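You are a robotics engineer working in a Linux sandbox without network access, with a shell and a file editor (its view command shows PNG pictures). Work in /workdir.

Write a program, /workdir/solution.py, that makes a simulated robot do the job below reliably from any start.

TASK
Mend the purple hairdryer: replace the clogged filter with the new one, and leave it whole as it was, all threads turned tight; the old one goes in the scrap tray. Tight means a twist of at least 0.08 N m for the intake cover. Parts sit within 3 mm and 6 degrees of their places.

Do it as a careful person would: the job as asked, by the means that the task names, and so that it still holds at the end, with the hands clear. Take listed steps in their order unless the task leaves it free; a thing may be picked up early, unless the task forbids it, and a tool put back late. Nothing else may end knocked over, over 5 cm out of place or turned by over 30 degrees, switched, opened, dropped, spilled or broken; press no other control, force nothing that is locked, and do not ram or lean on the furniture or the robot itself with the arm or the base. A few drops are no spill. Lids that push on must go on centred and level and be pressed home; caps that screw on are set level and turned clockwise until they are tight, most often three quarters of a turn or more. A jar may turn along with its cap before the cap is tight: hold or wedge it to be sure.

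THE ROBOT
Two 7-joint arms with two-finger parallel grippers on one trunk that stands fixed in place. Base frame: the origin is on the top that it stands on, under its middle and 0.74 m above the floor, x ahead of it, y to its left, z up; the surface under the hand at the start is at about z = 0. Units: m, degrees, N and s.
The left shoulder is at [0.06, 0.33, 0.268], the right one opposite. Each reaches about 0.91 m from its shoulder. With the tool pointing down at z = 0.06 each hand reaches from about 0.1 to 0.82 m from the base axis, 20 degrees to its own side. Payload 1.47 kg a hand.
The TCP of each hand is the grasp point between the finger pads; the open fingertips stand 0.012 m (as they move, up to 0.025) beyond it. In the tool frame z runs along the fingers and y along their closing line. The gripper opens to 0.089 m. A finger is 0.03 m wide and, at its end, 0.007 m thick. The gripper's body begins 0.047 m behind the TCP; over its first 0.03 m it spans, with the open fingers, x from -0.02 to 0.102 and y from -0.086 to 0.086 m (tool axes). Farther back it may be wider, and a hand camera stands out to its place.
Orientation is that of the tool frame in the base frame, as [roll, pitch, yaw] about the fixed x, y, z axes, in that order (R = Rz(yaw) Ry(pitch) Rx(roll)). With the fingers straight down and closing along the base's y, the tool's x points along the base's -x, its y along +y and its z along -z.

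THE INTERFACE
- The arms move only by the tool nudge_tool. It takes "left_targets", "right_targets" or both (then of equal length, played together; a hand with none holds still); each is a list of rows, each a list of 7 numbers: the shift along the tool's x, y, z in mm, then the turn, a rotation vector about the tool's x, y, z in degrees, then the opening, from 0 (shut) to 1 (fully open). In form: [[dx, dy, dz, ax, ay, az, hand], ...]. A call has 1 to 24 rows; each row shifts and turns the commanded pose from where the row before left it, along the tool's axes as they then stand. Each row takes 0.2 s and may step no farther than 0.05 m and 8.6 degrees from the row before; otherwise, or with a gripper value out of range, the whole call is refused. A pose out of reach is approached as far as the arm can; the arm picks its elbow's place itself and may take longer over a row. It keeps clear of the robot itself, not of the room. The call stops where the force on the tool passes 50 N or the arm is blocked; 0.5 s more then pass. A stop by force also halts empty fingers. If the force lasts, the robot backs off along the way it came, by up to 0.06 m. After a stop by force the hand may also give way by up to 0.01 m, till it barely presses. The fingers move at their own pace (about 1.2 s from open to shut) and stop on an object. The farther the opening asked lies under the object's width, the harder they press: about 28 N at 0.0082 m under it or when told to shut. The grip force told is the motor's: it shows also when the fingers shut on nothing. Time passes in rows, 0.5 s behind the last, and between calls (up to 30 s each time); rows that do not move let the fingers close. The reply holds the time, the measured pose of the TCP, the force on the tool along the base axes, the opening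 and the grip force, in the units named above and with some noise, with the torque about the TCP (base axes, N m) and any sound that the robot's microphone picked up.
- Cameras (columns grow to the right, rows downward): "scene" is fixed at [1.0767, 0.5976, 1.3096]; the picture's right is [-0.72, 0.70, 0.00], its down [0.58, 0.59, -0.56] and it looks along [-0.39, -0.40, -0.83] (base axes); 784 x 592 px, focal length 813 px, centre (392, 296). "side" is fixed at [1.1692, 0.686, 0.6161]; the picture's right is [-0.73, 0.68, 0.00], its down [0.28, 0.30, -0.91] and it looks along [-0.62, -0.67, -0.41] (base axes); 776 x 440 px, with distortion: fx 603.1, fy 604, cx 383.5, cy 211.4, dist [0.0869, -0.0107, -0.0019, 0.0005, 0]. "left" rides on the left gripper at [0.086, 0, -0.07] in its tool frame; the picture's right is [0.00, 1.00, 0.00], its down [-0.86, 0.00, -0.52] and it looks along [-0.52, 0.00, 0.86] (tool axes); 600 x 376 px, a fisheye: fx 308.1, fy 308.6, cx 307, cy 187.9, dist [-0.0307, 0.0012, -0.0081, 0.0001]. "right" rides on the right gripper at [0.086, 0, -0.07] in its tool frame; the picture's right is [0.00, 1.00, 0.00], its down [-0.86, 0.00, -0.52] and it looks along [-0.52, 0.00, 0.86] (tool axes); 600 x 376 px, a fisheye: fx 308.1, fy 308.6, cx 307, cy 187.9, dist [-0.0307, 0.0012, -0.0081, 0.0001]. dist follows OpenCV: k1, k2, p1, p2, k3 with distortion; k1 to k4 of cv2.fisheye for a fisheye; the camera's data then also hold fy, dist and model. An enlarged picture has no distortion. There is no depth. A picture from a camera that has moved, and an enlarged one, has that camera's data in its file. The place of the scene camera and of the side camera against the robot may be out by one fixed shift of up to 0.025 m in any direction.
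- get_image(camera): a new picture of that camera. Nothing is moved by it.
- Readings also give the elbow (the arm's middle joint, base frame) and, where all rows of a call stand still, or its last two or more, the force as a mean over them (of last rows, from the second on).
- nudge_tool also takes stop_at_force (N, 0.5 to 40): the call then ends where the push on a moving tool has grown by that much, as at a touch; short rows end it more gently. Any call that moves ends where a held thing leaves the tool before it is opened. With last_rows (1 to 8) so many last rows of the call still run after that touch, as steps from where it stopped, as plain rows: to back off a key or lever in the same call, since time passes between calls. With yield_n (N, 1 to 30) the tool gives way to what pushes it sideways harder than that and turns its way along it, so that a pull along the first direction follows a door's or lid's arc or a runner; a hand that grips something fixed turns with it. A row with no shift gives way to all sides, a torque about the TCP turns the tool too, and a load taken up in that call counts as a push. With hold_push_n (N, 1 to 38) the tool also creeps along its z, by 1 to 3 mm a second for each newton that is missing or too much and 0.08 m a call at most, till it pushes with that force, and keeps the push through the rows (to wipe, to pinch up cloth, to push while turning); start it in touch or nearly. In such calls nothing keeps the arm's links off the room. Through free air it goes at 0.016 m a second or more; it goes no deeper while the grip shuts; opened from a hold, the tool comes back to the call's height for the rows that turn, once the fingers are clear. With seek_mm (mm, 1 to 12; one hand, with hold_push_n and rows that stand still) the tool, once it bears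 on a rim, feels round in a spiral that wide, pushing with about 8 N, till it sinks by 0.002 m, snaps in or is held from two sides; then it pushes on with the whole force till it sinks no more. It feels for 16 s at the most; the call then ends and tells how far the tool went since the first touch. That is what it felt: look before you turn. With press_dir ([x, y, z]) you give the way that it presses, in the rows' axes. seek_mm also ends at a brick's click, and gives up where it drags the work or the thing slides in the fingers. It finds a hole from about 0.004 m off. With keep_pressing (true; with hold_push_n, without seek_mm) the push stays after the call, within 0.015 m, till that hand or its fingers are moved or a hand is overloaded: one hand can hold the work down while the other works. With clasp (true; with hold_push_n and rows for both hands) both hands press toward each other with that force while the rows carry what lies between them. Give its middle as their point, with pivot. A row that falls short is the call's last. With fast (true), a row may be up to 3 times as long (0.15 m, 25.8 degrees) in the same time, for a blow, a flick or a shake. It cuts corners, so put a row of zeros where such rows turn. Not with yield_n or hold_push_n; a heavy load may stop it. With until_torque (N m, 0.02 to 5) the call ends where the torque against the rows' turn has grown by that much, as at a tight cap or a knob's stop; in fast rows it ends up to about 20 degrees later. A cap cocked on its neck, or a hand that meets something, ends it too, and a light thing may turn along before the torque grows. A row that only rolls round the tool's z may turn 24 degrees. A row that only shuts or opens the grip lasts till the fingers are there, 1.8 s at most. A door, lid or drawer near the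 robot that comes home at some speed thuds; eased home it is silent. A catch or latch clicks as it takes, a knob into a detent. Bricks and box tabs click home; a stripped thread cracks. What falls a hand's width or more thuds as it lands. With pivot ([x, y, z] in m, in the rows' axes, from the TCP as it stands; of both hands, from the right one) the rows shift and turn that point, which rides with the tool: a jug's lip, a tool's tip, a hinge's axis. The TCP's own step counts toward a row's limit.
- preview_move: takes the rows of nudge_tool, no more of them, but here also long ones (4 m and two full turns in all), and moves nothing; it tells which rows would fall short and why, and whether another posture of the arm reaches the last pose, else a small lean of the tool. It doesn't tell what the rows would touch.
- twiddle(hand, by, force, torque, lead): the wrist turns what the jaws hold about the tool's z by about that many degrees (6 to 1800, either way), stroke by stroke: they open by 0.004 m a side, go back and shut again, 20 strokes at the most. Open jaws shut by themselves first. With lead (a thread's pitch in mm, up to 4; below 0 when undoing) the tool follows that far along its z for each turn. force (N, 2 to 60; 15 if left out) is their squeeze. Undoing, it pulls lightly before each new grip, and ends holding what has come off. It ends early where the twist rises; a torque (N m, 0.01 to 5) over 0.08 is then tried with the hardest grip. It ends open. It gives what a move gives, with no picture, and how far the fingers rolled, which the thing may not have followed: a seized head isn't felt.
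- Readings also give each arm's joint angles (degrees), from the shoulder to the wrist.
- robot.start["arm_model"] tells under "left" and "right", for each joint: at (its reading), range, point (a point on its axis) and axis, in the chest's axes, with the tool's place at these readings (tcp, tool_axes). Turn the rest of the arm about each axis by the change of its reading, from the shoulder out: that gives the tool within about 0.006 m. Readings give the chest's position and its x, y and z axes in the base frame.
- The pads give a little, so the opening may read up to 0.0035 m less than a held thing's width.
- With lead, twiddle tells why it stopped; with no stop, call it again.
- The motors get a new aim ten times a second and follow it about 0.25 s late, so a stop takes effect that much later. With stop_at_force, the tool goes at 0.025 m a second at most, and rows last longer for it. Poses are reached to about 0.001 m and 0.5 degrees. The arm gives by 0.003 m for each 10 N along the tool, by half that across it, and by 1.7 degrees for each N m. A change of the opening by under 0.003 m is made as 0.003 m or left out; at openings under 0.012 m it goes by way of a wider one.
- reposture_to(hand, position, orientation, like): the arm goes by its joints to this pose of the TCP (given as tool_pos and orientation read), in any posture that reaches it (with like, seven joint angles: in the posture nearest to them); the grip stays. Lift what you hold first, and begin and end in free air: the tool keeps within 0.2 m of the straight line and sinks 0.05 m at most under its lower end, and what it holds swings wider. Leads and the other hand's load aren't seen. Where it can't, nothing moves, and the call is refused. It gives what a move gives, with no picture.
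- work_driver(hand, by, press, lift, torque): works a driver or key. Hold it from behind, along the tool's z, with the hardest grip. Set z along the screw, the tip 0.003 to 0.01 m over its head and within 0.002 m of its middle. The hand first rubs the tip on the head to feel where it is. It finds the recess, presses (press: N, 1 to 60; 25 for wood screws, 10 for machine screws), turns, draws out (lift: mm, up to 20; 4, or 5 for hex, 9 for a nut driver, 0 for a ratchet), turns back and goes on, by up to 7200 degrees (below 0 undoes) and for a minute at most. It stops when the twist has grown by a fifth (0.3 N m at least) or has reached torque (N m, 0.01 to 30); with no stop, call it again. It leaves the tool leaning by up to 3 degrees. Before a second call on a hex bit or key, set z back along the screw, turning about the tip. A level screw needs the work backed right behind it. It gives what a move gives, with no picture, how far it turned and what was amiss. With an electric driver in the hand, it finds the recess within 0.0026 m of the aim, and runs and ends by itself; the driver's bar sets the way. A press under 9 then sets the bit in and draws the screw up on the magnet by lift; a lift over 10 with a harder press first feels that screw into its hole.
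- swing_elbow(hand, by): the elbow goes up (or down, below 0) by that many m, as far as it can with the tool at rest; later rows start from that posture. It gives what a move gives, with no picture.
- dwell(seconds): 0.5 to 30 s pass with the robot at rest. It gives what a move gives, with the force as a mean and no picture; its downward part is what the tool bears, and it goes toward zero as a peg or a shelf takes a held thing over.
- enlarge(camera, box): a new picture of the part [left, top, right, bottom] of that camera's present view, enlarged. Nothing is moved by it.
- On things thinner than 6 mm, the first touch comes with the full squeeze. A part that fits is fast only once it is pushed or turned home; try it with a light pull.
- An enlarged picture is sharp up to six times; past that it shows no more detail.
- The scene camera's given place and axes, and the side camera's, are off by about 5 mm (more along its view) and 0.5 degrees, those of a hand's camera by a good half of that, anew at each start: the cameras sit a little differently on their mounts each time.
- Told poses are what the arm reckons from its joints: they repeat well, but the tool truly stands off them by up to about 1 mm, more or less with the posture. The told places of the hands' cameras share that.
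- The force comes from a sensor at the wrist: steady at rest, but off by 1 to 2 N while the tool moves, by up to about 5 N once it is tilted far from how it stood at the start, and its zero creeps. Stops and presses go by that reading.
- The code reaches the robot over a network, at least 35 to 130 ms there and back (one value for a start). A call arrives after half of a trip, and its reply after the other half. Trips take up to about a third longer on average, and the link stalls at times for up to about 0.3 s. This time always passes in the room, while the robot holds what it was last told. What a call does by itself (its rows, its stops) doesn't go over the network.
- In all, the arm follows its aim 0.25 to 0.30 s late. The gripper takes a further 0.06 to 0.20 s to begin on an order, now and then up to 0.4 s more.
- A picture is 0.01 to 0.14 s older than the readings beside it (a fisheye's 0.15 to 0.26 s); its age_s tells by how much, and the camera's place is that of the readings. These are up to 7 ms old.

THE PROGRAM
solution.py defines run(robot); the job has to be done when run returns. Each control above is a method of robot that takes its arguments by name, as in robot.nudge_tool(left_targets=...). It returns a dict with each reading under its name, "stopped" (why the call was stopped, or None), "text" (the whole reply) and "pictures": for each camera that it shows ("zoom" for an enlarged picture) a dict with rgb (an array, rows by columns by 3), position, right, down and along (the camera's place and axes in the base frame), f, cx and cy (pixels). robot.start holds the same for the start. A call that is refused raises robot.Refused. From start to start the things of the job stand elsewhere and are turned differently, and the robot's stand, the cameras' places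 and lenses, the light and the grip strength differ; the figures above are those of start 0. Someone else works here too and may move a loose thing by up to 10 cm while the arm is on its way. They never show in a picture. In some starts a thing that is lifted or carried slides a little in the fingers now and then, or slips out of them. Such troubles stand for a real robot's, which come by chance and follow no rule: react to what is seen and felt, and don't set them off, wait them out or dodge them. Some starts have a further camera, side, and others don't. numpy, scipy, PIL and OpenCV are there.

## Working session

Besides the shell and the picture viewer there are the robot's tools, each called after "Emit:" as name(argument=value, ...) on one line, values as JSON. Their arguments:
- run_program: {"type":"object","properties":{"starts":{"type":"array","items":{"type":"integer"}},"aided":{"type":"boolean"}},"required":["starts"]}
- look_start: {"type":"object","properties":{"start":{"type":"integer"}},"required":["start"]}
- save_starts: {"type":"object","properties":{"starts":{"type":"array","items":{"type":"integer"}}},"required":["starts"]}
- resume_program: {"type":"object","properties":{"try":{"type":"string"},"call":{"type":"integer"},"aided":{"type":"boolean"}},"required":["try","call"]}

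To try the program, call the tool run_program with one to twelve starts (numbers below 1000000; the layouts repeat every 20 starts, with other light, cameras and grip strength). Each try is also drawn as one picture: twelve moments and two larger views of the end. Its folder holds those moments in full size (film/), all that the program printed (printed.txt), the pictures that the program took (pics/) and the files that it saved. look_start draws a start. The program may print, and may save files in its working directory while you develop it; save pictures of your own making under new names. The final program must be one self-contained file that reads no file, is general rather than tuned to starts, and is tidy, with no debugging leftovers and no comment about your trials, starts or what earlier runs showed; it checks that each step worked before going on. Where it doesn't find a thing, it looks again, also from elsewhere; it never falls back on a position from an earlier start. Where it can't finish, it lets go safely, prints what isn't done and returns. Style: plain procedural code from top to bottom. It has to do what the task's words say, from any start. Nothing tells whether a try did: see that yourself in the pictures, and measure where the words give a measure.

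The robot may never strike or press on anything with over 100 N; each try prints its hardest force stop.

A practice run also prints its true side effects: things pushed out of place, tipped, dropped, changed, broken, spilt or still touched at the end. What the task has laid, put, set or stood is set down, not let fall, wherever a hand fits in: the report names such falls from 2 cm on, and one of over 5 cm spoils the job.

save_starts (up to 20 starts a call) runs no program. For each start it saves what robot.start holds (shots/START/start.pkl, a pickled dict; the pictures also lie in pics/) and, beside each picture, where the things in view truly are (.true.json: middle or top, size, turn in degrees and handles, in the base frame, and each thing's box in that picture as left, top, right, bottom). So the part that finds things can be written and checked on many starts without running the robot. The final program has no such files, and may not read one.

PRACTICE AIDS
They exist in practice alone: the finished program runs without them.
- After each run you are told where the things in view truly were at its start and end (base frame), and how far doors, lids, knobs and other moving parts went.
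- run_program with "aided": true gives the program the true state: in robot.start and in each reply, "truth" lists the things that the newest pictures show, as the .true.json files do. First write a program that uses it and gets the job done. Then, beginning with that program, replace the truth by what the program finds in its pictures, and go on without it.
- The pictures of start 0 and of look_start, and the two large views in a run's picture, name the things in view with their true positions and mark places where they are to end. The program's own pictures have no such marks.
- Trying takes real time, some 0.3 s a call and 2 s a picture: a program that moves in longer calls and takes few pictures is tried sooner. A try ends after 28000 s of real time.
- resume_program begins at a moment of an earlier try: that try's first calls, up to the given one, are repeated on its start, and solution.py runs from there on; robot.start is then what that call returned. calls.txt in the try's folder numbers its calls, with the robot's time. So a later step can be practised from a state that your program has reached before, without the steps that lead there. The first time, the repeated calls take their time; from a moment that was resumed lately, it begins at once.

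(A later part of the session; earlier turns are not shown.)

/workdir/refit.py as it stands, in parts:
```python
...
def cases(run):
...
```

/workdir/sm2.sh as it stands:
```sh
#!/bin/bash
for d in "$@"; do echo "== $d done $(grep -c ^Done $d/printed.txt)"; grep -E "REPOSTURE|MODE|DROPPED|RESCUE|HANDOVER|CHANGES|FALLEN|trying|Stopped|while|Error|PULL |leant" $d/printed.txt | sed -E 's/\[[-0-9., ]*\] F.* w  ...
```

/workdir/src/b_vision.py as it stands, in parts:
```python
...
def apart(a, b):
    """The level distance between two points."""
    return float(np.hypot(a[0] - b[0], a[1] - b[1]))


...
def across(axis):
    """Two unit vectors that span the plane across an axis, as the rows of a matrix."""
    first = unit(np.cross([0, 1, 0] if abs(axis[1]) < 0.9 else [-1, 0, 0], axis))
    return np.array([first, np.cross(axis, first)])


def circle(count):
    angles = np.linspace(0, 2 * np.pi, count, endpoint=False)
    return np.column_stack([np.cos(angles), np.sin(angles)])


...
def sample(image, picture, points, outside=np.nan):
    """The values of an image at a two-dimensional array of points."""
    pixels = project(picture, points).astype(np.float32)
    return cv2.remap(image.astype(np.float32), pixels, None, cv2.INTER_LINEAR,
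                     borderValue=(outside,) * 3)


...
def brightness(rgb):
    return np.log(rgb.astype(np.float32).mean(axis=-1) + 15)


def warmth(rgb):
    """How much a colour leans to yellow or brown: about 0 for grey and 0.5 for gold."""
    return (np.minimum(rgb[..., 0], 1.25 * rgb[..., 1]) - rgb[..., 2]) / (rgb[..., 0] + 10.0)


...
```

```bash
cd /workdir && cat src/b_vision.py
```

```text
# ---------------------------------------------------------------- geometry

def unit(vector):
    return vector / np.linalg.norm(vector)


def apart(a, b):
    """The level distance between two points."""
    return float(np.hypot(a[0] - b[0], a[1] - b[1]))


def bearing(vector):
    return float(np.degrees(np.arctan2(vector[1], vector[0])))


def level_way(angle):
    return np.array([np.cos(np.radians(angle)), np.sin(np.radians(angle)), 0.0])


def wrap(angle):
    return (angle + 180) % 360 - 180


def tilt(axis):
    return float(np.degrees(np.arccos(np.clip(axis[2], -1, 1))))


def across(axis):
    """Two unit vectors that span the plane across an axis, as the rows of a matrix."""
    first = unit(np.cross([0, 1, 0] if abs(axis[1]) < 0.9 else [-1, 0, 0], axis))
    return np.array([first, np.cross(axis, first)])


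def circle(count):
    angles = np.linspace(0, 2 * np.pi, count, endpoint=False)
    return np.column_stack([np.cos(angles), np.sin(angles)])


def middle_of(part, face):
    return face.top - part.height / 2 * face.axis


def foot_of(part, face):
    """The face at the other end of a part."""
    return Face(face.top - part.height * face.axis, -face.axis)


def fallen(face):
    return tilt(face.axis) > 55


def lying(face):
    return 55 < tilt(face.axis) < 125


def fallen_body(part):
    """The shape of a part on its side; the screen lies so only with the old filter in it."""
    return STACK if part is SCREEN else part


def camera_axes(picture):
    return np.column_stack([picture["right"], picture["down"], picture["along"]])


def remounted(picture, error):
    """The picture with its camera shifted and turned by error, in the camera's own axes."""
    axes = camera_axes(picture)
    right, down, along = (axes @ Rotation.from_rotvec(error[3:]).as_matrix()).T
    position = picture["position"] + axes @ error[:3]
    return dict(picture, position=position, right=right, down=down, along=along)


def project(picture, points):
    """The pixels at which a picture shows points of the base frame."""
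    local = (points - picture["position"]) @ camera_axes(picture)
    depth = np.maximum(local[..., 2], 1e-3)
    x, y = local[..., 0] / depth, local[..., 1] / depth
    r2 = x * x + y * y + 1e-12
    if picture.get("model") == "fisheye":
        angle = np.minimum(np.arctan(np.sqrt(r2)), 1.3)
        gain = angle * np.polyval([*picture["dist"][::-1], 1], angle ** 2) / np.sqrt(r2)
    elif "dist" in picture:
        gain = np.polyval([*picture["dist"][1::-1], 1], np.minimum(r2, 1))
    else:
        gain = 1
    return np.stack([picture["cx"] + picture["f"] * gain * x,
                     picture["cy"] + picture.get("fy", picture["f"]) * gain * y], axis=-1)


def on_plane(picture, pixels, face):
    """Where the pixels of an enlarged picture lie on the plane of a face."""
    rays = np.column_stack([(pixels - [picture["cx"], picture["cy"]]) / picture["f"],
                            np.ones(len(pixels))]) @ camera_axes(picture).T
    lengths = (face.top - picture["position"]) @ face.axis / (rays @ face.axis)
    return picture["position"] + rays * lengths[:, None]


def at_height(picture, face, height):
    """A face, moved along the line of sight to a height that is known."""
    sight = face.top - picture["position"]
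    return Face(face.top + sight * (height - face.top[2]) / sight[2], face.axis)


def pixels_per_metre(picture, point):
    return picture["f"] / max((point - picture["position"]) @ picture["along"], 0.03)


def sample(image, picture, points, outside=np.nan):
    """The values of an image at a two-dimensional array of points."""
    pixels = project(picture, points).astype(np.float32)
    return cv2.remap(image.astype(np.float32), pixels, None, cv2.INTER_LINEAR,
                     borderValue=(outside,) * 3)


def plane_grid(face, half, step):
    """A square grid of points on the plane of a face."""
    ticks = np.arange(-half, half + step / 2, step)
    return face.top + np.stack(np.meshgrid(ticks, ticks), axis=-1) @ across(face.axis)


# ---------------------------------------------------------------- finding parts in pictures

def blur(image, sigma):
    return cv2.GaussianBlur(image, (0, 0), max(sigma, 0.5))


def disc(diameter):
    size = 2 * max(int(diameter / 2), 1) + 1
    return cv2.getStructuringElement(cv2.MORPH_ELLIPSE, (size, size))


def brightness(rgb):
    return np.log(rgb.astype(np.float32).mean(axis=-1) + 15)


def warmth(rgb):
    """How much a colour leans to yellow or brown: about 0 for grey and 0.5 for gold."""
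    return (np.minimum(rgb[..., 0], 1.25 * rgb[..., 1]) - rgb[..., 2]) / (rgb[..., 0] + 10.0)


def ring_response(view, radius, edge, contrast):
    """For each pixel of a view, how much of a circle about it runs along an edge (0 to 1).

    An edge of 0 accepts both polarities.
    """
    dy, dx = np.gradient(blur(view, 1.0))
    norm = np.hypot(dx, dy) + contrast
    dx, dy = np.nan_to_num(dx / norm), np.nan_to_num(dy / norm)
    y, x = np.mgrid[-int(radius) - 3:int(radius) + 4, -int(radius) - 3:int(radius) + 4]
    weight = np.exp(-0.5 * (np.hypot(x, y) - radius) ** 2)
    weight /= weight.sum()
    angle = np.arctan2(y, x)
    if edge == 0:
        dx, dy, angle = dx * dx - dy * dy, 2 * dx * dy, 2 * angle
    return (edge or 1) * (cv2.filter2D(dx, -1, weight * np.cos(angle))
                          + cv2.filter2D(dy, -1, weight * np.sin(angle)))


def candidates(picture, part, middle, half):
    """Scores and places of what looks like an upright part with its top as high as middle."""
    step = 0.002
    grid = plane_grid(Face(middle, UP), half, step)
    rgb = sample(blur(picture["rgb"], 0.4 * step * pixels_per_metre(picture, middle)),
                 picture, grid)
    light = brightness(rgb)
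    warm = blur(np.nan_to_num(warmth(rgb)), 0.006 / step)
    if part is COVER:
        score = ring_response(light, part.ring / step, -1, 0.05) + np.minimum(warm, 0.3)
    elif part is NEW_FILTER:
        score = ring_response(light, part.width / 2 / step, -1, 0.03) - np.maximum(warm - 0.2, 0)
    else:
        score = ring_response(light, (part.width / 2 - 0.001) / step, 0, 0.01)
        score += np.minimum(warm, 0.3) if part is OLD_FILTER else 0.2 - np.abs(warm)
    peaks = (score >= cv2.dilate(score, np.ones((21, 21)))) & (score > 0.3)
    return list(zip(score[peaks], grid[peaks]))


def likeliest(pictures, part, middle, half):
    """The places where pictures may show a part, the most likely first."""
    found = [candidates(picture, part, middle, half) for picture in pictures]
    ranked = []
    for own in found:
        for score, place in own:
            support = sum(max([s for s, p in other if apart(p, place) < 0.035], default=0) ** 2
                          for other in found)
            ranked.append((score + support / len(found), place))
    places = []
    for _, place in sorted(ranked, key=lambda entry: -entry[0])[:30]:
        if all(apart(place, other) > 0.04 for other in places):
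            places.append(place)
    return places


def changed_places(before, after, known):
    """Where something of a part's size has come or gone on the table, the clearest place first.

    The same cameras took the pictures before and after; known places are left out.
    """
    step = 0.004
    grid = plane_grid(Face(np.array([0.42, 0.0, 0.022]), UP), 0.48, step)
    free = np.ones(grid.shape[:2], np.float32)
    for place in known:
        free[np.linalg.norm(grid[..., :2] - place[:2], axis=-1) < 0.036] = 0
    score = 0
    for pictures in zip(before, after):
        first, second = (np.log(sample(blur(picture["rgb"], 0.8), picture, grid) + 15)
                         for picture in pictures)
        change = np.abs(second - first - np.nanmedian(second - first, axis=(0, 1))).max(axis=-1)
        change = cv2.morphologyEx(np.minimum(np.nan_to_num(change), 0.3), cv2.MORPH_CLOSE, disc(2))
        change = free * cv2.morphologyEx(change, cv2.MORPH_OPEN, disc(0.016 / step))
        score += np.maximum(blur(change, 0.01 / step) - blur(change, 0.04 / step), 0)
    peaks = (score >= cv2.dilate(score, disc(0.06 / step))) & (score > 0.05)
    return list(grid[peaks][np.argsort(-score[peaks])])


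def mesh_outline(light, scale):
    """An image that is bright inside the hull of the largest patch of the screen's holes."""
    holes = cv2.morphologyEx(light, cv2.MORPH_BLACKHAT, disc(0.0015 * scale)) > 0.14
    _, _, stats, middles = cv2.connectedComponentsWithStats(holes.astype(np.uint8))
    longest = stats[:, 2:4].max(axis=1) / scale
    middles = middles[(longest < 0.0016) & (stats[:, 4] / scale ** 2 > 1.2e-7)]
    gaps = np.linalg.norm(middles[:, None] - middles, axis=-1) / scale
    middles = middles[(gaps < 0.0026).sum(axis=1) >= 5]
    outline = np.zeros(light.shape, np.uint8)
    if len(middles) > 200:
        middles = middles[np.linalg.norm(middles - np.median(middles, axis=0), axis=1)
                          < 0.023 * scale]
        hull = cv2.convexHull(np.round(middles * 16).astype(np.int32))
        cv2.fillPoly(outline, [hull], 255, cv2.LINE_AA, shift=4)
    return outline.astype(np.float32) / 255


def edge_image(picture, part, shape, scale):
    """An image, of one or three channels, in which a shape of a part stands out."""
    rgb = blur(picture["rgb"].astype(np.float32), 0.00012 * scale)
    if shape != "ring":
        return rgb + 15
    if part is SCREEN:
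        image = 100 * mesh_outline(brightness(rgb), scale)
    elif part is COVER:
        gold = np.maximum(rgb[..., :2].min(axis=-1) - rgb[..., 2], 0)
        image = cv2.morphologyEx(gold, cv2.MORPH_CLOSE, disc(0.003 * scale))
    else:
        image = cv2.morphologyEx(rgb.mean(axis=-1), cv2.MORPH_OPEN, disc(0.004 * scale))
    return image + 15


def cylinder_edges(picture, part, shape, face):
    """Points on the edges that a picture shows of a part, and the ways in which these run.

    The shape is "ring" for the circle on its top face, "outline" for its whole body, and
    "head" for the upper end of a filter whose foot is hidden.
    """
    spokes = circle(90) @ across(face.axis)
    sight = picture["position"] - face.top
    radius, foot = part.width / 2, part.height
    core = radius - 0.0007 if part.collar else radius
    wall = spokes @ sight > radius
    top, bottom = sight @ face.axis > 0, sight @ face.axis < -foot
    # Each arc has a radius, a depth under the top, a rounding, and the spokes on which it shows.
    arcs = [(part.ring, 0, 0, np.full(90, shape == "ring" or (top and part.collar > 0)))]
    if shape != "ring":
        arcs += [(radius - BEVEL, BEVEL, BEVEL, wall != top)]
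    if shape == "outline":
        arcs += [(radius - BEVEL, foot - BEVEL, BEVEL, wall != bottom)]
    if shape != "ring" and part.collar and top:
        arcs += [(radius - BEVEL, part.collar - BEVEL, BEVEL, wall), (core, 0, 0, wall)]
    if shape == "outline" and part.collar and top:
        arcs += [(core, foot - part.collar, 0, wall)]
    if shape == "outline" and not part.collar:
        arcs += [(radius, 0 if top else foot, 0, wall & (top or bottom))]
    points, ways = [], []
    for arc_radius, depth, rounding, shown in arcs:
        arc = face.top + arc_radius * spokes[shown] - depth * face.axis
        ways.append(np.cross(face.axis, spokes[shown]))
        out = np.cross(ways[-1], sight)
        out *= np.sign(np.sum(out * spokes[shown], axis=1, keepdims=True))
        points.append(arc + rounding * out / np.linalg.norm(out, axis=1, keepdims=True))
    if shape == "outline" and lying(face):
        depths = np.arange(0.002, foot - 0.001, 0.001)[:, None]
        for spoke in spokes[wall != np.roll(wall, 1)]:
            points.append(face.top + core * spoke - depths * face.axis)
            ways.append(0 * depths + face.axis)
    return np.concatenate(points), np.concatenate(ways)


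def hidden(picture, points, part, face):
    """Which points a part hides from the camera."""
    sight = unit(picture["position"] - face.top)
    rays = points[:, None] + np.linspace(0.002, 0.05, 17)[:, None] * sight - middle_of(part, face)
    return ((np.abs(rays @ face.axis) < part.height / 2)
            & (np.linalg.norm(np.cross(rays, face.axis), axis=-1) < part.width / 2)).any(axis=1)


def contour(picture, part, shape, face):
    """Points on the edges that a picture shows of a part, and their normals in the picture."""
    if part is STACK:
        pieces = (SCREEN, face), (OLD_FILTER, foot_of(STACK, face))
        edges = [np.stack(cylinder_edges(picture, piece, shape, end)) for piece, end in pieces]
        points, ways = np.concatenate([own[:, ~hidden(picture, own[0], *other)]
                                       for own, other in zip(edges, pieces[::-1])], axis=1)
    else:
        points, ways = cylinder_edges(picture, part, shape, face)
    along = project(picture, points + 1e-4 * ways) - project(picture, points)
    return points, along[:, ::-1] * [1, -1] / np.linalg.norm(along, axis=1, keepdims=True)


def edge_directions(image, shrink):
    """Per pixel of a shrunk image, twice the angle of its edge as a complex number up to 1 long."""
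    small = cv2.resize(image, None, fx=shrink, fy=shrink, interpolation=cv2.INTER_AREA)
    dy, dx = np.gradient(np.atleast_3d(blur(np.log(small), 0.8)), axis=(0, 1))
    doubled = ((dx + 1j * dy) ** 2).mean(axis=-1)
    return doubled / (np.abs(doubled) + 0.012 ** 2)


def match(directions, pixels, normals):
    """For each shift of a contour, given about the origin, how much of it runs along edges."""
    reach = int(np.abs(pixels).max()) + 2
    kernel = np.zeros((2 * reach + 1,) * 2, complex)
    columns, rows = np.round(pixels).astype(int).T + reach
    np.add.at(kernel, (rows, columns), (normals @ [1, 1j]) ** 2 / len(pixels))
    return sum(cv2.filter2D(take(directions), -1, take(kernel), borderType=cv2.BORDER_CONSTANT)
               for take in (np.real, np.imag))


def rough_fits(image, picture, part, shape, guesses, half):
    """Shifts each guess across the picture to where it fits best; the best fits come first."""
    shrink = min(1400 / pixels_per_metre(picture, guesses[0].top), 1)
    directions = edge_directions(image, shrink)
    pixels = np.stack(np.indices(directions.shape)[::-1], axis=-1)
    fits = []
    for guess in guesses:
        points, normals = contour(picture, part, shape, guess)
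        origin, scale = project(picture, guess.top), pixels_per_metre(picture, guess.top)
        score = match(directions, (project(picture, points) - origin) * shrink, normals)
        shifts = ((pixels + 0.5) / shrink - 0.5 - origin) / scale
        score[np.linalg.norm(shifts, axis=-1) > 1.3 * half] = -1
        shift = shifts.reshape(-1, 2)[score.argmax()] @ camera_axes(picture).T[:2]
        face = Face(guess.top + shift, guess.axis)
        fits.append((score.max(), at_height(picture, face, guess.top[2]) if fallen(face) else face))
    return [face for _, face in sorted(fits, key=lambda fit: -fit[0])]


def nearest_edges(image, pixels, normals, scale, window):
    """Which pixels of a contour have an edge along their normal, and where those edges are."""
    offsets = np.arange(-window, window, 0.0001)
    lines = pixels[:, None] + normals[:, None] * scale * offsets[:, None]
    sideways = (normals[:, ::-1] * [1, -1])[:, None] * scale
    profiles = np.mean([cv2.remap(image, (lines + side * sideways).astype(np.float32), None,
                                  cv2.INTER_LINEAR, borderMode=cv2.BORDER_REPLICATE)
                        for side in np.linspace(-0.0006, 0.0006, 5)], axis=0)
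    profiles = np.atleast_3d(cv2.GaussianBlur(profiles, (9, 1), 1.2))
    slopes = np.gradient(profiles, axis=1) / profiles.mean(axis=1, keepdims=True)
    slopes = np.sqrt((slopes ** 2).mean(axis=-1))
    peaks = (slopes >= cv2.dilate(slopes, np.ones((1, 7)))) & (slopes > 0.004)
    scores = peaks * slopes / (slopes + 0.015) * np.exp(-(offsets / window) ** 2)
    rows = np.flatnonzero(peaks.any(axis=1))
    return rows, lines[rows, scores.argmax(axis=1)[rows]]


def refine(image, picture, part, shape, face):
    """Fits a shape to the edges near a first guess.

    Returns the face, the pixels of the edges that lie on it, and their share of the shape.
    """
    for window in (0.0016, 0.001, 0.0007, 0.0006):
        points, normals = contour(picture, part, shape, face)
        scale = pixels_per_metre(picture, face.top)
        rows, found = nearest_edges(image, project(picture, points), normals, scale, window)

        def turn(change):
            return Rotation.from_rotvec(change[3:] @ across(face.axis) / 20)

        def misses(change):
            moved = face.top + change[:3] / 1000 + turn(change).apply(points - face.top)
            gaps = ((project(picture, moved[rows]) - found) * normals[rows]).sum(axis=1)
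            return np.r_[1000 * gaps / scale, change / 30]

        fit = least_squares(misses, np.zeros(5), loss="cauchy", f_scale=200 * window, max_nfev=20)
        face = Face(face.top + fit.x[:3] / 1000, turn(fit.x).apply(face.axis))
    found = found[np.abs(fit.fun[:-5]) < 0.25]
    return face, found, len(found) / len(points)


def agreement(image, picture, part, shape, face):
    """How much of a fitted shape runs along edges of the image, up to 1."""
    shrink = min(3000 / pixels_per_metre(picture, face.top), 1)
    directions = edge_directions(image, shrink)
    points, normals = contour(picture, part, shape, face)
    pixels = np.round((project(picture, points) + 0.5) * shrink - 0.5).astype(int)
    columns, rows = np.clip(pixels, 0, np.array(directions.shape[::-1]) - 1).T
    return float(np.real(directions[rows, columns] * np.conj(normals @ [1, 1j]) ** 2).mean())


def looks_like(picture, part, face):
    """Whether the colours on a fitted top face are those of the part."""
    def band(inner, outer):
        spokes = circle(60) @ across(face.axis)
        points = face.top + spokes[:, None] * np.linspace(inner, outer, 12)[:, None]
        return sample(picture["rgb"], picture, points, outside=0).reshape(-1, 3)

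    middle = band(0.003, 0.0145)
    warm = np.median(warmth(middle))
    light = brightness(middle).reshape(60, 12)
    grain = np.percentile(np.abs(np.diff(light, axis=1)), 85)
    if part is COVER:
        return warm > 0.12 and grain > 0.15
    if part is OLD_FILTER:
        return warm > 0.08 and grain < 0.1 and np.median(light) < np.log(170)
    if part is NEW_FILTER:
        return warm < 0.25 and grain < 0.1 and np.median(light) > np.log(60)
    if part is FAN_HUB:
        hub, fan = (np.median(brightness(band(*radii))) for radii in ((0, 0.004), (0.008, 0.011)))
        return hub - fan > 0.3
    return True


def looks_like_fallen(picture, part, face):
    """Whether the colours inside the outline of a fallen part are those of the part."""
    def colour(depth):
        points = face.top - depth * face.axis + 0.01 * circle(24) @ across(face.axis)
        return np.median(sample(picture["rgb"], picture, points[None], outside=0)[0], axis=0)

    foot = colour(part.height - 0.007)
    if part is COVER:
        facing = unit(picture["position"] - face.top) @ face.axis > 0.1
        return (warmth(colour(0)) > 0.3) == facing or not lying(face)
    if part in (NEW_FILTER, SCREEN):
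        return foot.min() > max(60, 0.7 * foot.max())
    return warmth(foot) > 0.1 and foot.mean() < 170


def best_fit(picture, part, shape, rounds, half, least):
    """The best fit of a shape that scores over least, from rounds of guesses.

    A later round has to do clearly better. Without any such fit, the face is None.
    """
    image = edge_image(picture, part, shape, pixels_per_metre(picture, rounds[0][0].top))
    best = Fit(0, None, None)
    for guesses in rounds:
        for start in guesses[:1] + rough_fits(image, picture, part, shape, guesses, half)[:4]:
            face, pixels, share = refine(image, picture, part, shape, start)
            score = share * agreement(image, picture, part, shape, face)
            if (score > least and np.linalg.norm(face.top - start.top) < 0.04
                    and (looks_like_fallen if fallen(start) else looks_like)(picture, part, face)):
                best, least = Fit(score, face, pixels), score
        least += 0.12 if best.face else 0
        if least > 0.9:
            break
    return best


def fit_face(picture, part, guess, half, sunk=False, hinge=None):
    """Fits a part that is about upright, within half of a guess, to an enlarged picture.

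    A part between the fingers can only have turned about their closing line, the hinge; as
    it is close and seen whole, it has to fit better.
    """
    shape = "ring" if not part.collar else "head" if sunk else "outline"
    sight = guess.top - picture["position"]
    tops = [guess.top + share * sight for share in (0, -0.03, 0.03, -0.06, 0.06)]
    if hinge is None:
        straight, least = UP, 0.2 if sunk else 0.27
        leaning = [guess] + [Face(guess.top, unit(UP + np.tan(np.radians(angle)) * way))
                             for angle, count in ((6, 6), (14, 8), (26, 12), (39, 12))
                             for way in circle(count) @ across(UP)]
    else:
        straight, least = guess.axis, 0.4
        turns = Rotation.from_rotvec(np.outer(np.arange(-30, 31, 3), hinge), degrees=True)
        leaning = [Face(top, axis) for top in tops[:3] for axis in turns.apply(guess.axis)]
    rounds = [[Face(top, straight) for top in tops], leaning]
    return best_fit(picture, part, shape, rounds, half, least)


def fit_fallen(picture, part, place, half):
    """Fits a part that lies on its side or stands on its head, within half of a place."""
    body = fallen_body(part)
    slopes = (0, 0.2) if body is STACK else (0,)
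    axes = [unit(level_way(angle) + slope * UP) for angle in range(0, 360, 10) for slope in slopes]
    middle = np.array([*place[:2], TABLE_HEIGHT + body.width / 2])
    on_side = [Face(middle + body.height / 2 * axis, axis) for axis in axes]
    on_head = [Face(np.array([*place[:2], TABLE_HEIGHT]), unit(0.25 * way - UP))
               for way in [np.zeros(3), *circle(8) @ across(UP)]]
    trials = [(body, on_side)] + [(shape, on_head) for shape in {part, body} if not part.collar]
    fit = max((best_fit(picture, shape, "outline", [guesses], half, 0.36)
               for shape, guesses in trials), key=lambda fit: fit.score)
    if not fit.face or not fallen(fit.face):
        return Fit(0, None, None)
    height = body.width / 2 + body.height / 2 * fit.face.axis[2] if lying(fit.face) else 0
    return fit._replace(face=at_height(picture, fit.face, TABLE_HEIGHT + height))


def ring_misses(picture, pixels, face, radius):
    return np.linalg.norm(on_plane(picture, pixels, face) - face.top, axis=1) - radius


def trays_in(picture, middle, half):
    """The middles of the red patches that have the size of the scrap tray."""
    step = 0.002
    grid = plane_grid(Face(np.array([*middle[:2], 0.7 * TRAY_HEIGHT]), UP), half, step)
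    rgb = sample(blur(picture["rgb"], 0.7), picture, grid, outside=0)
    red = (rgb[..., 0] > 1.45 * rgb[..., 1:].max(axis=-1) + 8).astype(np.uint8)
    red = cv2.morphologyEx(red, cv2.MORPH_CLOSE, disc(5))
    trays = []
    for outline in cv2.findContours(red, cv2.RETR_EXTERNAL, cv2.CHAIN_APPROX_NONE)[0]:
        (column, row), sides, _ = cv2.minAreaRect(outline)
        filled = cv2.contourArea(cv2.convexHull(outline)) > 0.8 * sides[0] * sides[1]
        if filled and 0.075 < min(sides) * step and max(sides) * step < 0.135:
            trays.append(grid[round(row), round(column)])
    return trays


def handle_way(pictures, intake):
    """The level direction in which the dryer's purple handle points."""
    ways = np.column_stack([circle(72), np.zeros(72)])
    points = intake - 0.045 * UP + ways[:, None] * np.linspace(0.05, 0.095, 10)[:, None]
    votes = np.zeros(72)
    for picture in pictures:
        rgb = sample(picture["rgb"], picture, points, outside=0)
        votes += (np.minimum(rgb[..., 0], rgb[..., 2]) > 1.2 * rgb[..., 1] + 5).mean(axis=1)
    return ways[np.argmax(sum(np.roll(votes, shift) for shift in range(-2, 3)))]


def free_room(picture, grid, step):
    """For each point of a grid on the table, how far a hand camera sees it bare all round.

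    Room on the green table counts less than room on the grey service board.
    """
    rgb = blur(picture["rgb"].astype(np.float32), 1.5)
    slopes = np.gradient(np.log(rgb + 15), axis=(0, 1))
    bare = (np.hypot(*slopes).max(axis=-1) < 0.02) & (rgb.mean(axis=-1) > 30)
    bare[int(0.62 * len(bare)):] = False
    bare = sample(cv2.erode(bare.astype(np.uint8), disc(3)), picture, grid, outside=0) > 0.5
    room = cv2.distanceTransform(np.pad(bare, 1).astype(np.uint8), cv2.DIST_L2, 5)[1:-1, 1:-1]
    red, green, blue = np.moveaxis(sample(rgb, picture, grid, outside=0), -1, 0)
    return step * room * np.where(green > 0.555 * (red + blue), 0.5, 1.0)
```

```bash
cd /workdir && ls runs | tail -12; W=140 H=30 ./sm2.sh runs/048_start120 runs/048_start123 runs/048_start126 runs/048_start122
```

```text
044_start102
045_start17
046_start17
047_start17
048_start120
048_start121
048_start122
048_start123
048_start124
048_start125
048_start126
048_start127
== runs/048_start120 done 1
 1     MODE ['intake cover', 'clogged filter']
 1     DROPPED 97 intake cover ([0.429, -0.018, 0.037], 90, True)
 1   trying again: the fingers do not hold the intake cover
 1     CHANGES 116 [[420, 0], [48, -232], [560, 416], [860, 24], [564, -204], [-60, -480], [152, -132], [0, -128]]
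 1     fallen? 119 intake cover FALLEN [429.2 -18.3  34.5] tilt 89 az 98 q 0.59 ([0.429, -0.018, 0.037], 90)
 1     RESCUE 122 right axis [-1. -0. -0.] lean 0 yaw -124
 1     HANDOVER 129 right [-16.1   0.   -4.1] [-1. -0. -0.]
 1   trying again: the fingers met something on their way to the intake cover
 1     fallen? 159 intake cover FALLEN [542.5 -69.1  34.5] tilt 90 az 118 q 0.73 ([0.541, -0.068, 0.037], 90)
 1     RESCUE 160 right axis [-1.  0. -0.] lean 0 yaw -92
 1     HANDOVER 167 right [-16.7   0.   -3.9] [-1. -0. -0.]
 1   trying again: the fingers met something on their way to the intake cover
 1     fallen? 191 intake cover FALLEN [541.5 -65.9  34.5] tilt 90 az 118 q 0.82 ([0.54, -0.065, 0.037], 90)
 1     RESCUE 192 right axis [-1.  0.  0.] lean 0 yaw -92
 1     HANDOVER 199 right [-16.4   0.   -4.3] [-1.  0.  0.]
 1   trying again: the fingers met something on their way to the intake cover
 1     fallen? 221 intake cover FALLEN [542.4 -67.8  34.5] tilt 90 az 118 q 0.68 ([0.541, -0.067, 0.037], 90)
 1     RESCUE 222 right axis [-1. -0. -0.] lean 0 yaw -92
 1     HANDOVER 229 right [-17.    0.   -4.4] [-1.  0. -0.]
 1   trying again: the fingers met something on their way to the intake cover
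 1     fallen? 252 intake cover FALLEN [541.5 -67.6  34.5] tilt 89 az 119 q 0.71 ([0.54, -0.066, 0.037], 90)
 1     RESCUE 253 right axis [-1.  0. -0.] lean 0 yaw -92
 1     HANDOVER 260 right [-17.4  -0.   -4.5] [-1. -0. -0.]
 1   trying again: the fingers met something on their way to the intake cover
 1     fallen? 285 intake cover FALLEN [541.7 -67.1  34.5] tilt 90 az 118 q 0.82 ([0.541, -0.066, 0.037], 90)
 1     RESCUE 286 right axis [-1.  0.  0.] lean 0 yaw -92
 1     HANDOVER 293 right [-16.    0.   -4.6] [-1. -0.  0.]
 1   trying again: the fingers met something on their way to the intake cover
 1     fallen? 315 intake cover FALLEN [542.5 -69.   34.5] tilt 89 az 118 q 0.70 ([0.541, -0.068, 0.036], 90)
 1     RESCUE 316 right axis [-1. -0. -0.] lean 0 yaw -92
== runs/048_start123 done 5
 1     MODE ['lint screen', 'new filter']
 1     DROPPED 136 lint screen ([0.227, 0.174, 0.006], 0, True)
 1   trying again: the fingers do not hold the lint screen
 1     CHANGES 152 [[248, 188], [64, -224], [448, -120], [492, -68], [428, 32], [288, -232], [36, -384], [584, -208]]
 1     DROPPED 223 new filter ([0.372, 0.012, 0.021], 180, True)
 1   trying again: the fingers do not hold the new filter
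 1     CHANGES 239 [[696, 80], [372, 8], [200, 132], [264, 200], [176, 172], [64, -240], [448, -120], [256, 128]]
16   trying again: the fingers met something on their way to the lint screen
 1 Stopped, because too many attempts have failed.
== runs/048_start126 done 4
 1     MODE ['lint screen', 'new filter']
 1     DROPPED 143 lint screen ([0.456, 0.046, 0.006], 179, False)
 1   trying again: the fingers do not hold the lint screen
 1     CHANGES 159 [[464, 72], [380, -208], [404, -264], [104, -168], [280, -72], [372, 92], [-28, 380], [408, -460]]
 1     fallen? 162 lint screen FALLEN [461.2  51.1  18.6] tilt 154 az 167 q 0.45 False
 1     RESCUE 165 left axis [ 0.4 -0.   0.9] lean 0 yaw -157
 1     HANDOVER 173 left [ 5.6  0.  26.3] [ 0.4 -0.   0.9]
 1   trying again: the lint screen had fallen over
 1     PULL APART 206
 1   trying again: the fingers do not hold the clogged filter
 1     DROPPED 301 new filter ([0.47, 0.089, 0.02], 90, True)
 1   trying again: the fan hub is not seen in the dryer
 1     CHANGES 318 [[560, -232], [148, 128], [480, 88], [380, -208], [540, 60], [404, -264], [-60, -480], [588, -4]]
 1 Stopped, because neither hand reaches the new filter.
== runs/048_start122 done 4
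 1     MODE ['lint screen', 'new filter']
 1     DROPPED 146 lint screen ([0.494, -0.289, 0.014], 0, True)
 1   trying again: the fingers do not hold the lint screen
 1     REPOSTURE 153 right ([91, 40, -86, 77, 40, 98, -114], 0.4912) -> ([-8, -10, -10, 99, -2, 91, 2], 0.5661) None
 1     CHANGES 165 [[512, -284], [412, -268], [108, -164], [-4, 384], [-28, 12], [164, -344], [108, -356], [368, -332]]
 1     DROPPED 252 new filter ([0.478, 0.082, -0.72], 90, True)
 1   trying again: the fingers do not hold the new filter
 1     CHANGES 268 [[484, -216], [124, 160], [116, -160], [544, -292], [416, -284], [-8, 388], [112, -356], [164, -344]]
 1     fallen? 302 new filter FALLEN [ 497.1 -291.7   25.5] tilt 96 az 110 q 0.38 ([0.478, 0.082, -0.72], 90)
 1     fallen? 358 new filter FALLEN [245.6 -80.1  25.5] tilt 90 az -40 q 0.36 False
 1     RESCUE 363 left axis [ 0.3 -0.9 -0.2] lean 33 yaw -45
 2   trying again: the left hand fell short of its aim
 1     CHANGES 381 [[484, -216], [120, 152], [544, -292], [104, -160], [412, -272], [108, -356], [160, -344], [0, 384]]
 1     REPOSTURE 427 left ([-21, -13, 97, 94, 13, 85, 80], 0.552) -> ([-9, -10, -10, 99, -2, 90, 1], 0.566) None
 1     fallen? 477 new filter FALLEN [317.5 -70.   25.5] tilt 95 az -134 q 0.38 False
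 1 Stopped, because neither hand reaches the new filter.
```

```bash
cd /workdir && grep -v '^$' runs/048_start126/printed.txt | sed -n '/DROPPED 301/,$p' | cut -c1-200 | head -30; echo; grep -v '^$' runs/048_start123/printed.txt | sed -n '/CHANGES 239/,$p' | cut -c1-220 | sed -n '20,50p'; echo;  grep -v '^$' runs/048_start120/printed.txt | sed -n '/HANDOVER 129/,$p' | cut -c1-220 | sed -n '1,8p'; grep -v '^$' runs/048_start126/printed.txt | sed -n '/DROPPED 143/,/PULL APART/p' | cut -c1-200 
```

```text
    DROPPED 301 new filter ([0.47, 0.089, 0.02], 90, True)
    304 480s fan hub None T [393, -90, 93] tilt 0 0.3s
  trying again: the fan hub is not seen in the dryer
    308 484s new filter None T [470, 89, 20] tilt 90 0.7s
    fallen? 308 new filter None ([0.47, 0.089, 0.02], 90)
    311 488s new filter None T [470, 89, 20] tilt 90 0.7s
    fallen? 311 new filter None ([0.47, 0.089, 0.02], 90)
    parked right [22, 4, -10, 105, 1, 71, -135] [4, -11, -21, 100, -4, 90, 3]
    CHANGES 318 [[560.0, -232.0], [148.0, 128.0], [480.0, 88.0], [380.0, -208.0], [540.0, 60.0], [404.0, -264.0], [-60.0, -480.0], [588.0, -4.0]]
    321 500s new filter None T [470, 89, 20] tilt 90 0.7s
    fallen? 321 new filter None ([0.47, 0.089, 0.02], 90)
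    324 505s new filter None T [470, 89, 20] tilt 90 0.6s
    fallen? 324 new filter None ([0.47, 0.089, 0.02], 90)
    327 511s new filter [104.9 122.3  39.3] tilt 2.8 n 189 q 0.44 T [470, 89, 20] tilt 90 err [-365.1   33.3   -6.7] 0.8s
    fallen? 327 new filter None ([0.47, 0.089, 0.02], 90)
    parked right [54, -2, 25, 112, 1, 70, 75] [31, -14, -43, 99, -9, 92, 8]
Stopped, because neither hand reaches the new filter.
Not done: put in the new filter; put back the lint screen; screw the intake cover on tight

    # 288 nudge_tool right [0.539, 0.0552, 0.1968] F [-0.7, 0.7, 0.2] T [-0.04, -0.03, -0.04] w 0.0391 ['TOUCH']
    lowered new filter [552.7  63.9 181.9] 9.2
    290 454s new filter [552.4  63.4 198.2] tilt 4.3 n 127 q 0.43 T [553, 63, 186] tilt 174 err [-0.6  0.4 -2.8] 0.8s
    293 456s new filter [554.4  63.8 197.9] tilt 3.6 n 123 q 0.45 T [556, 64, 186] tilt 170 err [-1.6 -0.2 -4.1] 0.7s
    settled 5 [-0.3  0.2 -0. ]
    # 299 nudge_tool right [0.5411, 0.0552, 0.1984] F [-0.9, 0.1, 0.4] T [-0.03, -0.01, -0.02] w 0.0391 ['TOUCH']
    lowered new filter [553.9  63.9 181.9] 11.3
    301 466s new filter [554.2  63.5 196.2] tilt 4.5 n 113 q 0.40 T [555, 64, 185] tilt 173 err [-0.8 -0.5 -3.8] 0.7s
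    304 468s new filter [550.9  64.1 199.6] tilt 4.3 n 118 q 0.43 T [553, 65, 187] tilt 171 err [-2.1 -0.9 -4.4] 0.7s
    settled 1 [-0.3  0.   0.6]
    # 306 nudge_tool right [0.5383, 0.0559, 0.1954] F [-0.8, 1.1, 0.9] T [-0.03, 0.01, -0.06] w 0.0391 ['TOUCH']
    lowered new filter [551.5  63.9 181.9] 8.4
    311 479s new filter [563.4  72.9 196.7] tilt 8.7 n 134 q 0.34 T [552, 65, 176] tilt 175 err [11.4  7.9  5.7] 0.8s
    314 481s new filter [551.1  65.  190.3] tilt 4.7 n 198 q 0.54 T [552, 65, 176] tilt 175 err [-0.9  0.  -0.7] 0.6s
    317 484s new filter [551.1  65.  189.9] tilt 4.8 n 193 q 0.53 T [552, 65, 176] tilt 175 err [-0.9 -0.  -1.1] 0.5s
    # 320 nudge_tool right [0.5545, 0.0643, 0.2066] F [0.3, 0.9, 1.7] T [-0.15, 0.05, 0.01] w 0.0 ['TOUCH']
    felt 15 181.6 -6.8
    323 497s new filter [552.5  64.9 182.6] tilt 0.7 n 202 q 0.62 T [553, 65, 169] tilt 180 err [-0.5 -0.1  0.6] 0.6s
Done: put in the new filter
    326 501s lint screen [227.  174.2  12.2] tilt 0.5 n 88 q 0.97 T [227, 174, 6] tilt 0 err [0.  0.2 0.2] 0.2s
    329 504s lint screen [226.9 173.8  11.9] tilt 0.1 n 90 q 0.99 T [227, 174, 6] tilt 0 err [-0.1 -0.2 -0.1] 0.1s
    # 331 nudge_tool right [0.2278, 0.1747, 0.0423] F [0.8, 0.8, 0.9] T [-0.14, 0.11, 0.01] w 0.0707 ['TOUCH']
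  trying again: the fingers met something on their way to the lint screen
    336 513s lint screen [227.  174.1  12.9] tilt 0.9 n 89 q 0.98 T [227, 174, 6] tilt 0 err [0.  0.1 0.9] 0.2s
    339 516s lint screen [227.  173.4  11.3] tilt 0.1 n 90 q 0.99 T [227, 174, 6] tilt 0 err [ 0.  -0.6 -0.7] 0.1s
    # 341 nudge_tool right [0.2274, 0.1743, 0.0428] F [0.8, 0.8, 0.6] T [-0.15, 0.1, 0.02] w 0.0707 ['TOUCH']
  trying again: the fingers met something on their way to the lint screen
    346 525s lint screen [226.8 174.   12.2] tilt 0.6 n 90 q 0.99 T [227, 174, 6] tilt 0 err [-0.2  0.   0.2] 0.2s
    349 528s lint screen [226.6 173.5  11.7] tilt 0.2 n 90 q 0.99 T [227, 174, 6] tilt 0 err [-0.4 -0.5 -0.3] 0.1s
    # 351 nudge_tool right [0.2271, 0.1742, 0.0429] F [0.3, 1.2, -0.2] T [-0.17, 0.05, 0.01] w 0.0707 ['TOUCH']
  trying again: the fingers met something on their way to the lint screen

    HANDOVER 129 right [-16.1   0.   -4.1] [-1. -0. -0.]
    # 136 nudge_tool left [0.4196, 0.0177, 0.3599] F [-1.6, 3.1, -0.3] T [-0.01, 0.02, 0.29] w 0.0815 ['TOUCH']
  trying again: the fingers met something on their way to the intake cover
    parked left [9, -17, 12, 113, 3, 84, 20] [-7, -10, -11, 99, -2, 91, 2]
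    settled 8 [ 0.6  0.1 -0.2]
    # 154 nudge_tool right [0.5407, -0.0671, 0.0336] F [-0.4, -0.2, 1.5] T [0.02, -0.03, 0.02] w 0.0557 ['TOUCH']
    lowered intake cover [540.8 -67.6  61. ] 4.8
    159 289s intake cover None T [541, -68, 37] tilt 90 0.6s
    DROPPED 143 lint screen ([0.456, 0.046, 0.006], 179, False)
  trying again: the fingers do not hold the lint screen
    150 231s lint screen None  0.3s
    153 235s lint screen None  0.3s
    parked right [12, -11, 14, 118, 3, 73, 12] [-8, -10, -11, 99, -2, 90, 2]
    CHANGES 159 [[464.0, 72.0], [380.0, -208.0], [404.0, -264.0], [104.0, -168.0], [280.0, -72.0], [372.0, 92.0], [-28.0, 380.0], [408.0, -460.0]]
    162 244s lint screen None  0.3s
    fallen? 162 lint screen FALLEN [461.2  51.1  18.6] tilt 154 az 167 q 0.45 False
    parked right [26, 20, 23, 86, -8, 75, 5] [-8, -10, -10, 99, -2, 91, 2]
    RESCUE 165 left axis [ 0.4 -0.   0.9] lean 0 yaw -157
    # 170 nudge_tool left [0.4608, 0.0504, 0.0199] F [-0.3, 0.4, 1.0] T [-0.03, -0.02, -0.01] w 0.066 ['TOUCH']
    grasped 172 left 0.0456 [-0.1, 0.2, 0.2]
    HANDOVER 173 left [ 5.6  0.  26.3] [ 0.4 -0.   0.9]
    grasped 185 right 0.0459 [-0.8, -1.1, 2.7]
    parked left [28, -23, -15, 132, 63, 67, -102] [-5, -10, -13, 99, -2, 90, 2]
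  trying again: the lint screen had fallen over
    196 322s lint screen [516.1  12.8 259.3] tilt 26.6 n 90 q 0.99 T [516, 15, 255] tilt 26 err [  0.1  -2.2 -13.7] 0.2s
    # preview right hand would fall short: row 2 (row 2: the arm is stretched; short by 0.003 m and 1.0 degrees; another posture of the arm reaches the last pose)
    # preview right hand would fall short: row 2, 3, 4 (row 2: the arm is stretched; short by 0.018 m and 8.0 degrees; another posture of the arm reaches the last p
    201 326s lint screen [516.1  14.5  42.8] tilt 0.5 n 90 q 0.99 T [517, 14, 37] tilt 0 err [-0.9  0.5 -0.2] 0.1s
    settled 4 [ 0.3 -0.1  0.6]
    # 206 nudge_tool right [0.5136, 0.0206, 0.0338] F [0.1, -0.5, 0.1] T [0.0, 0.02, -0.01] w 0.0459 ['TOUCH']
    lowered lint screen [515.9  14.9  16.3] 9.6
    PULL APART 206
```

```bash
cd /workdir && cat mont.py; ls runs/048_start126/pics | grep zoom | grep png | tail -8
```

```text
import sys
from PIL import Image, ImageDraw
out=sys.argv[1]; cols=int(sys.argv[2]); sc=float(sys.argv[3]); fs=sys.argv[4:]
ims=[Image.open(f).convert('RGB') for f in fs]
ims=[m.resize((int(m.width*sc),int(m.height*sc)),Image.LANCZOS) for m in ims]
w=max(m.width for m in ims);h=max(m.height for m in ims)
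W=Image.new('RGB',(w*cols,h*((len(ims)+cols-1)//cols)))
for i,m in enumerate(ims):
    ImageDraw.Draw(m).text((3,3),'/'.join(fs[i].split('/')[-3:]),fill=(255,255,0))
    W.paste(m,((i%cols)*w,(i//cols)*h))
W.save(out)
319_zoom.png
323_zoom.png
339_zoom.png
343_zoom.png
346_zoom.png
356_zoom.png
359_zoom.png
362_zoom.png
```

```bash
cd /workdir/runs/048_start126/pics && python3 /workdir/mont.py /workdir/m.png 3 0.6 343_zoom.png 346_zoom.png 356_zoom.png 359_zoom.png 362_zoom.png && ls | tail -22 | grep png | tr '\n' ' '
```

```text
336_scene.png 339_zoom.png 343_zoom.png 346_zoom.png 350_scene.png 351_right.png 352_left.png 353_side.png 356_zoom.png 359_zoom.png 362_zoom.png 
```

View /workdir/m.png

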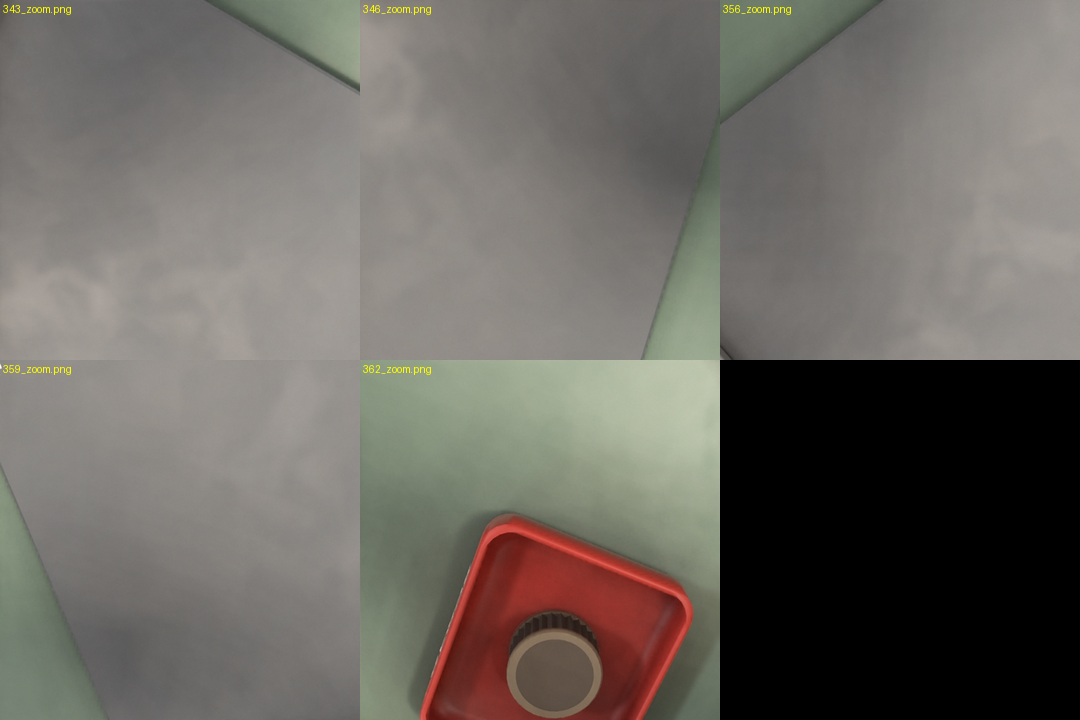

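```bash
cd /workdir && cat refit.py; cat t4.py | head -30
```

```text
import os,time,sys,pickle,glob,json
exec(open('src/a_head.py').read()+open('src/b_vision.py').read())
np.set_printoptions(precision=1,suppress=True,linewidth=200)
PARTS={p.name:p for p in (COVER,SCREEN,OLD_FILTER,NEW_FILTER,FAN_HUB)}
def cases(run):
    files={}
    for f in sorted(glob.glob(f'{run}/pics/*zoom.json')):
        if 'true' in f: continue
        j=json.load(open(f)); files.setdefault((round(j['f']),round(j['cx']),round(j['cy'])),[]).append((np.array(j['position']),f))
    last=''
    for e in pickle.load(open(f'{run}/fits.pkl','rb')):
        n,p,name,guess,half,face,tr,T=e[:8]
        k=(round(p['f']),round(p['cx']),round(p['cy']))
        ks=[q for q in files if max(abs(a-b) for a,b in zip(q,k))<=1]
        fs=sorted(f for q in ks for pos,f in files[q] if np.linalg.norm(pos-p['position'])<0.012)
        fs=[f for f in fs if f>last] or fs[-1:]
        if not fs: continue
        last=fs[0]; p=dict(p,rgb=cv2.imread(last[:-4]+'png')[:,:,::-1].copy())
        sunk=e[8] if len(e)>8 else 0.17<guess[0][2]<0.19
        p['hinge']=e[9] if len(e)>9 else p['right'] if half==0.012 else None
        yield last[:-5],p,PARTS[name],Face(*guess),half,sunk,face and Face(*face),tr,T
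if __name__=='__main__':
  OUT=[]
  for run in sys.argv[2:]:
    for f,p,part,guess,half,sunk,old,tr,T in cases(run):
        if sys.argv[1] not in part.name and sys.argv[1]!='all': continue
        if os.environ.get('ONLY') and f[-8:-5] not in os.environ['ONLY']: continue
        t=time.time(); q_,face,px=fit_face(p,part,guess,half,sunk,p["hinge"]); t=time.time()-t
        txt=''
        if len(OUT)<16 and sys.argv[1]!='all':
            im=p['rgb'].copy()
            if face:
                for q in project(p,contour(p,part,'ring' if not part.collar else 'head' if sunk else 'outline',face)[0]): cv2.circle(im,(int(q[0]),int(q[1])),2,(255,0,0),-1)
                for q in px: cv2.circle(im,(int(q[0]),int(q[1])),2,(0,255,0),-1)
            cv2.putText(im,f[5:8]+' '+f[-8:-5],(5,25),0,0.8,(255,255,0),2); OUT.append(cv2.resize(im,(400,400),interpolation=cv2.INTER_AREA))
        if face and tr and part is not FAN_HUB: txt=f"err {1000*(face.top-[*tr['centre'][:2],tr['foot_top_z'][1]])} truetilt {tr['tilt']}"
        print(f[5:8],f[-8:-5],part.name,'sunk' if sunk else '',f"d={np.linalg.norm(p['position']-guess.top):.2f}",face and f'{1000*face.top} tilt {tilt(face.axis):.1f} n {len(px)} q {q_:.2f}',txt,f'{t:.1f}s')
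  if OUT:
    OUT+=[0*OUT[0]]*(-len(OUT)%4); cv2.imwrite('m.png',np.vstack([np.hstack(OUT[i:i+4]) for i in range(0,len(OUT),4)])[...,::-1])
from refit import *
for run in sys.argv[1:]:
    for f,p,part,guess,half,sunk,old,tr,T in cases(run):
        if half<0.03 or guess.top[2]>0.1: continue
        a=fit_face(p,part,guess,half); t=time.time(); b=fit_fallen(p,part,guess.top,half)
        if b.score>0 or a.score<0.6: print(f[5:17],f[-8:-5],part.name,f'up {a.score:.2f} fallen {b.score:.2f}',b.face and round(tilt(b.face.axis)),tr and tr['tilt'],f'{time.time()-t:.1f}s')
```

```bash
cd /workdir && cat > t10.py <<'E'
from refit import *
rows={}
for run in sys.argv[1:]:
    try:
      for f,p,part,guess,half,sunk,old,tr,T in cases(run):
        if not part.collar or not old or not tr: continue
        if apart(old.top,tr['centre'])>0.008: continue
        spokes=circle(60)@across(old.axis); pts=old.top+spokes[:,None]*np.linspace(.003,.0145,12)[:,None]
        m=sample(p['rgb'],p,pts,outside=0).reshape(-1,3)
        rim=sample(p['rgb'],p,old.top+spokes[:,None]*np.linspace(.0166,.0178,3)[:,None],outside=0).reshape(-1,3)
        rows.setdefault((part.name,bool(sunk),p['hinge'] is not None),[]).append((np.median(warmth(m)),np.exp(np.median(brightness(m)))-15,np.median(warmth(rim)),np.exp(np.median(brightness(rim)))-15))
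    except Exception as e: print(run,e)
np.set_printoptions(precision=2)
for k,v in sorted(rows.items()):
    v=np.array(v); print(k,len(v)); print(np.percentile(v,[0,2,50,98,100],axis=0).T)
E
python3 t10.py runs/02[6-9]_* runs/048_*
```

```text
('clogged filter', False, False) 35
[[  0.15   0.16   0.26   0.32   0.33]
 [ 47.83  50.82  94.35 121.47 126.05]
 [  0.12   0.13   0.26   0.32   0.33]
 [ 79.83  80.74 132.74 176.8  176.82]]
('clogged filter', False, True) 54
[[  0.14   0.14   0.25   0.33   0.33]
 [ 34.57  34.66  46.18  65.26  66.48]
 [  0.12   0.12   0.27   0.34   0.35]
 [ 51.03  52.37  67.37 111.89 113.71]]
('clogged filter', True, False) 60
[[  0.15   0.17   0.24   0.32   0.33]
 [ 50.61  50.73  75.71 117.37 121.36]
 [  0.14   0.17   0.26   0.35   0.36]
 [ 66.64  73.37 105.63 156.11 161.51]]
('new filter', False, False) 111
[[ -0.06  -0.04   0.07   0.21   0.24]
 [104.42 121.82 207.82 254.69 254.77]
 [ -0.07  -0.05   0.07   0.2    0.21]
 [104.38 120.58 205.45 254.52 254.77]]
('new filter', False, True) 46
[[ -0.03  -0.02   0.11   0.24   0.24]
 [ 91.76  96.77 123.62 243.99 244.31]
 [ -0.03  -0.03   0.11   0.2    0.2 ]
 [ 88.3   91.99 134.79 223.49 229.06]]
('new filter', True, False) 72
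[[ -0.01  -0.01   0.07   0.18   0.19]
 [138.27 143.84 199.7  254.58 254.71]
 [ -0.03  -0.02   0.07   0.18   0.18]
 [138.37 140.86 198.61 247.23 253.7 ]]
```

```bash
cd /workdir && sed -i 's/np.median(warmth(rim)),np.exp(np.median(brightness(rim)))-15/np.median(brightness(rim))-np.median(brightness(m))/' t10.py && python3 t10.py runs/02[0-9]_* runs/04[0-8]_* 2>&1 | grep -v Errno | awk 'NR%4==1||NR%4==0'
```

```text
('clogged filter', False, False) 55
 [  0.24   0.25   0.3    0.41   0.54]]
('clogged filter', False, True) 85
 [ 0.13  0.17  0.3   0.59  0.69]]
('clogged filter', True, False) 99
 [  0.17   0.19   0.28   0.5    0.5 ]]
('new filter', False, False) 178
 [ -0.11  -0.07  -0.     0.08   0.12]]
('new filter', False, True) 76
 [ -0.35  -0.26   0.05   0.15   0.16]]
('new filter', True, False) 113
 [ -0.29  -0.25  -0.03   0.09   0.11]]
```

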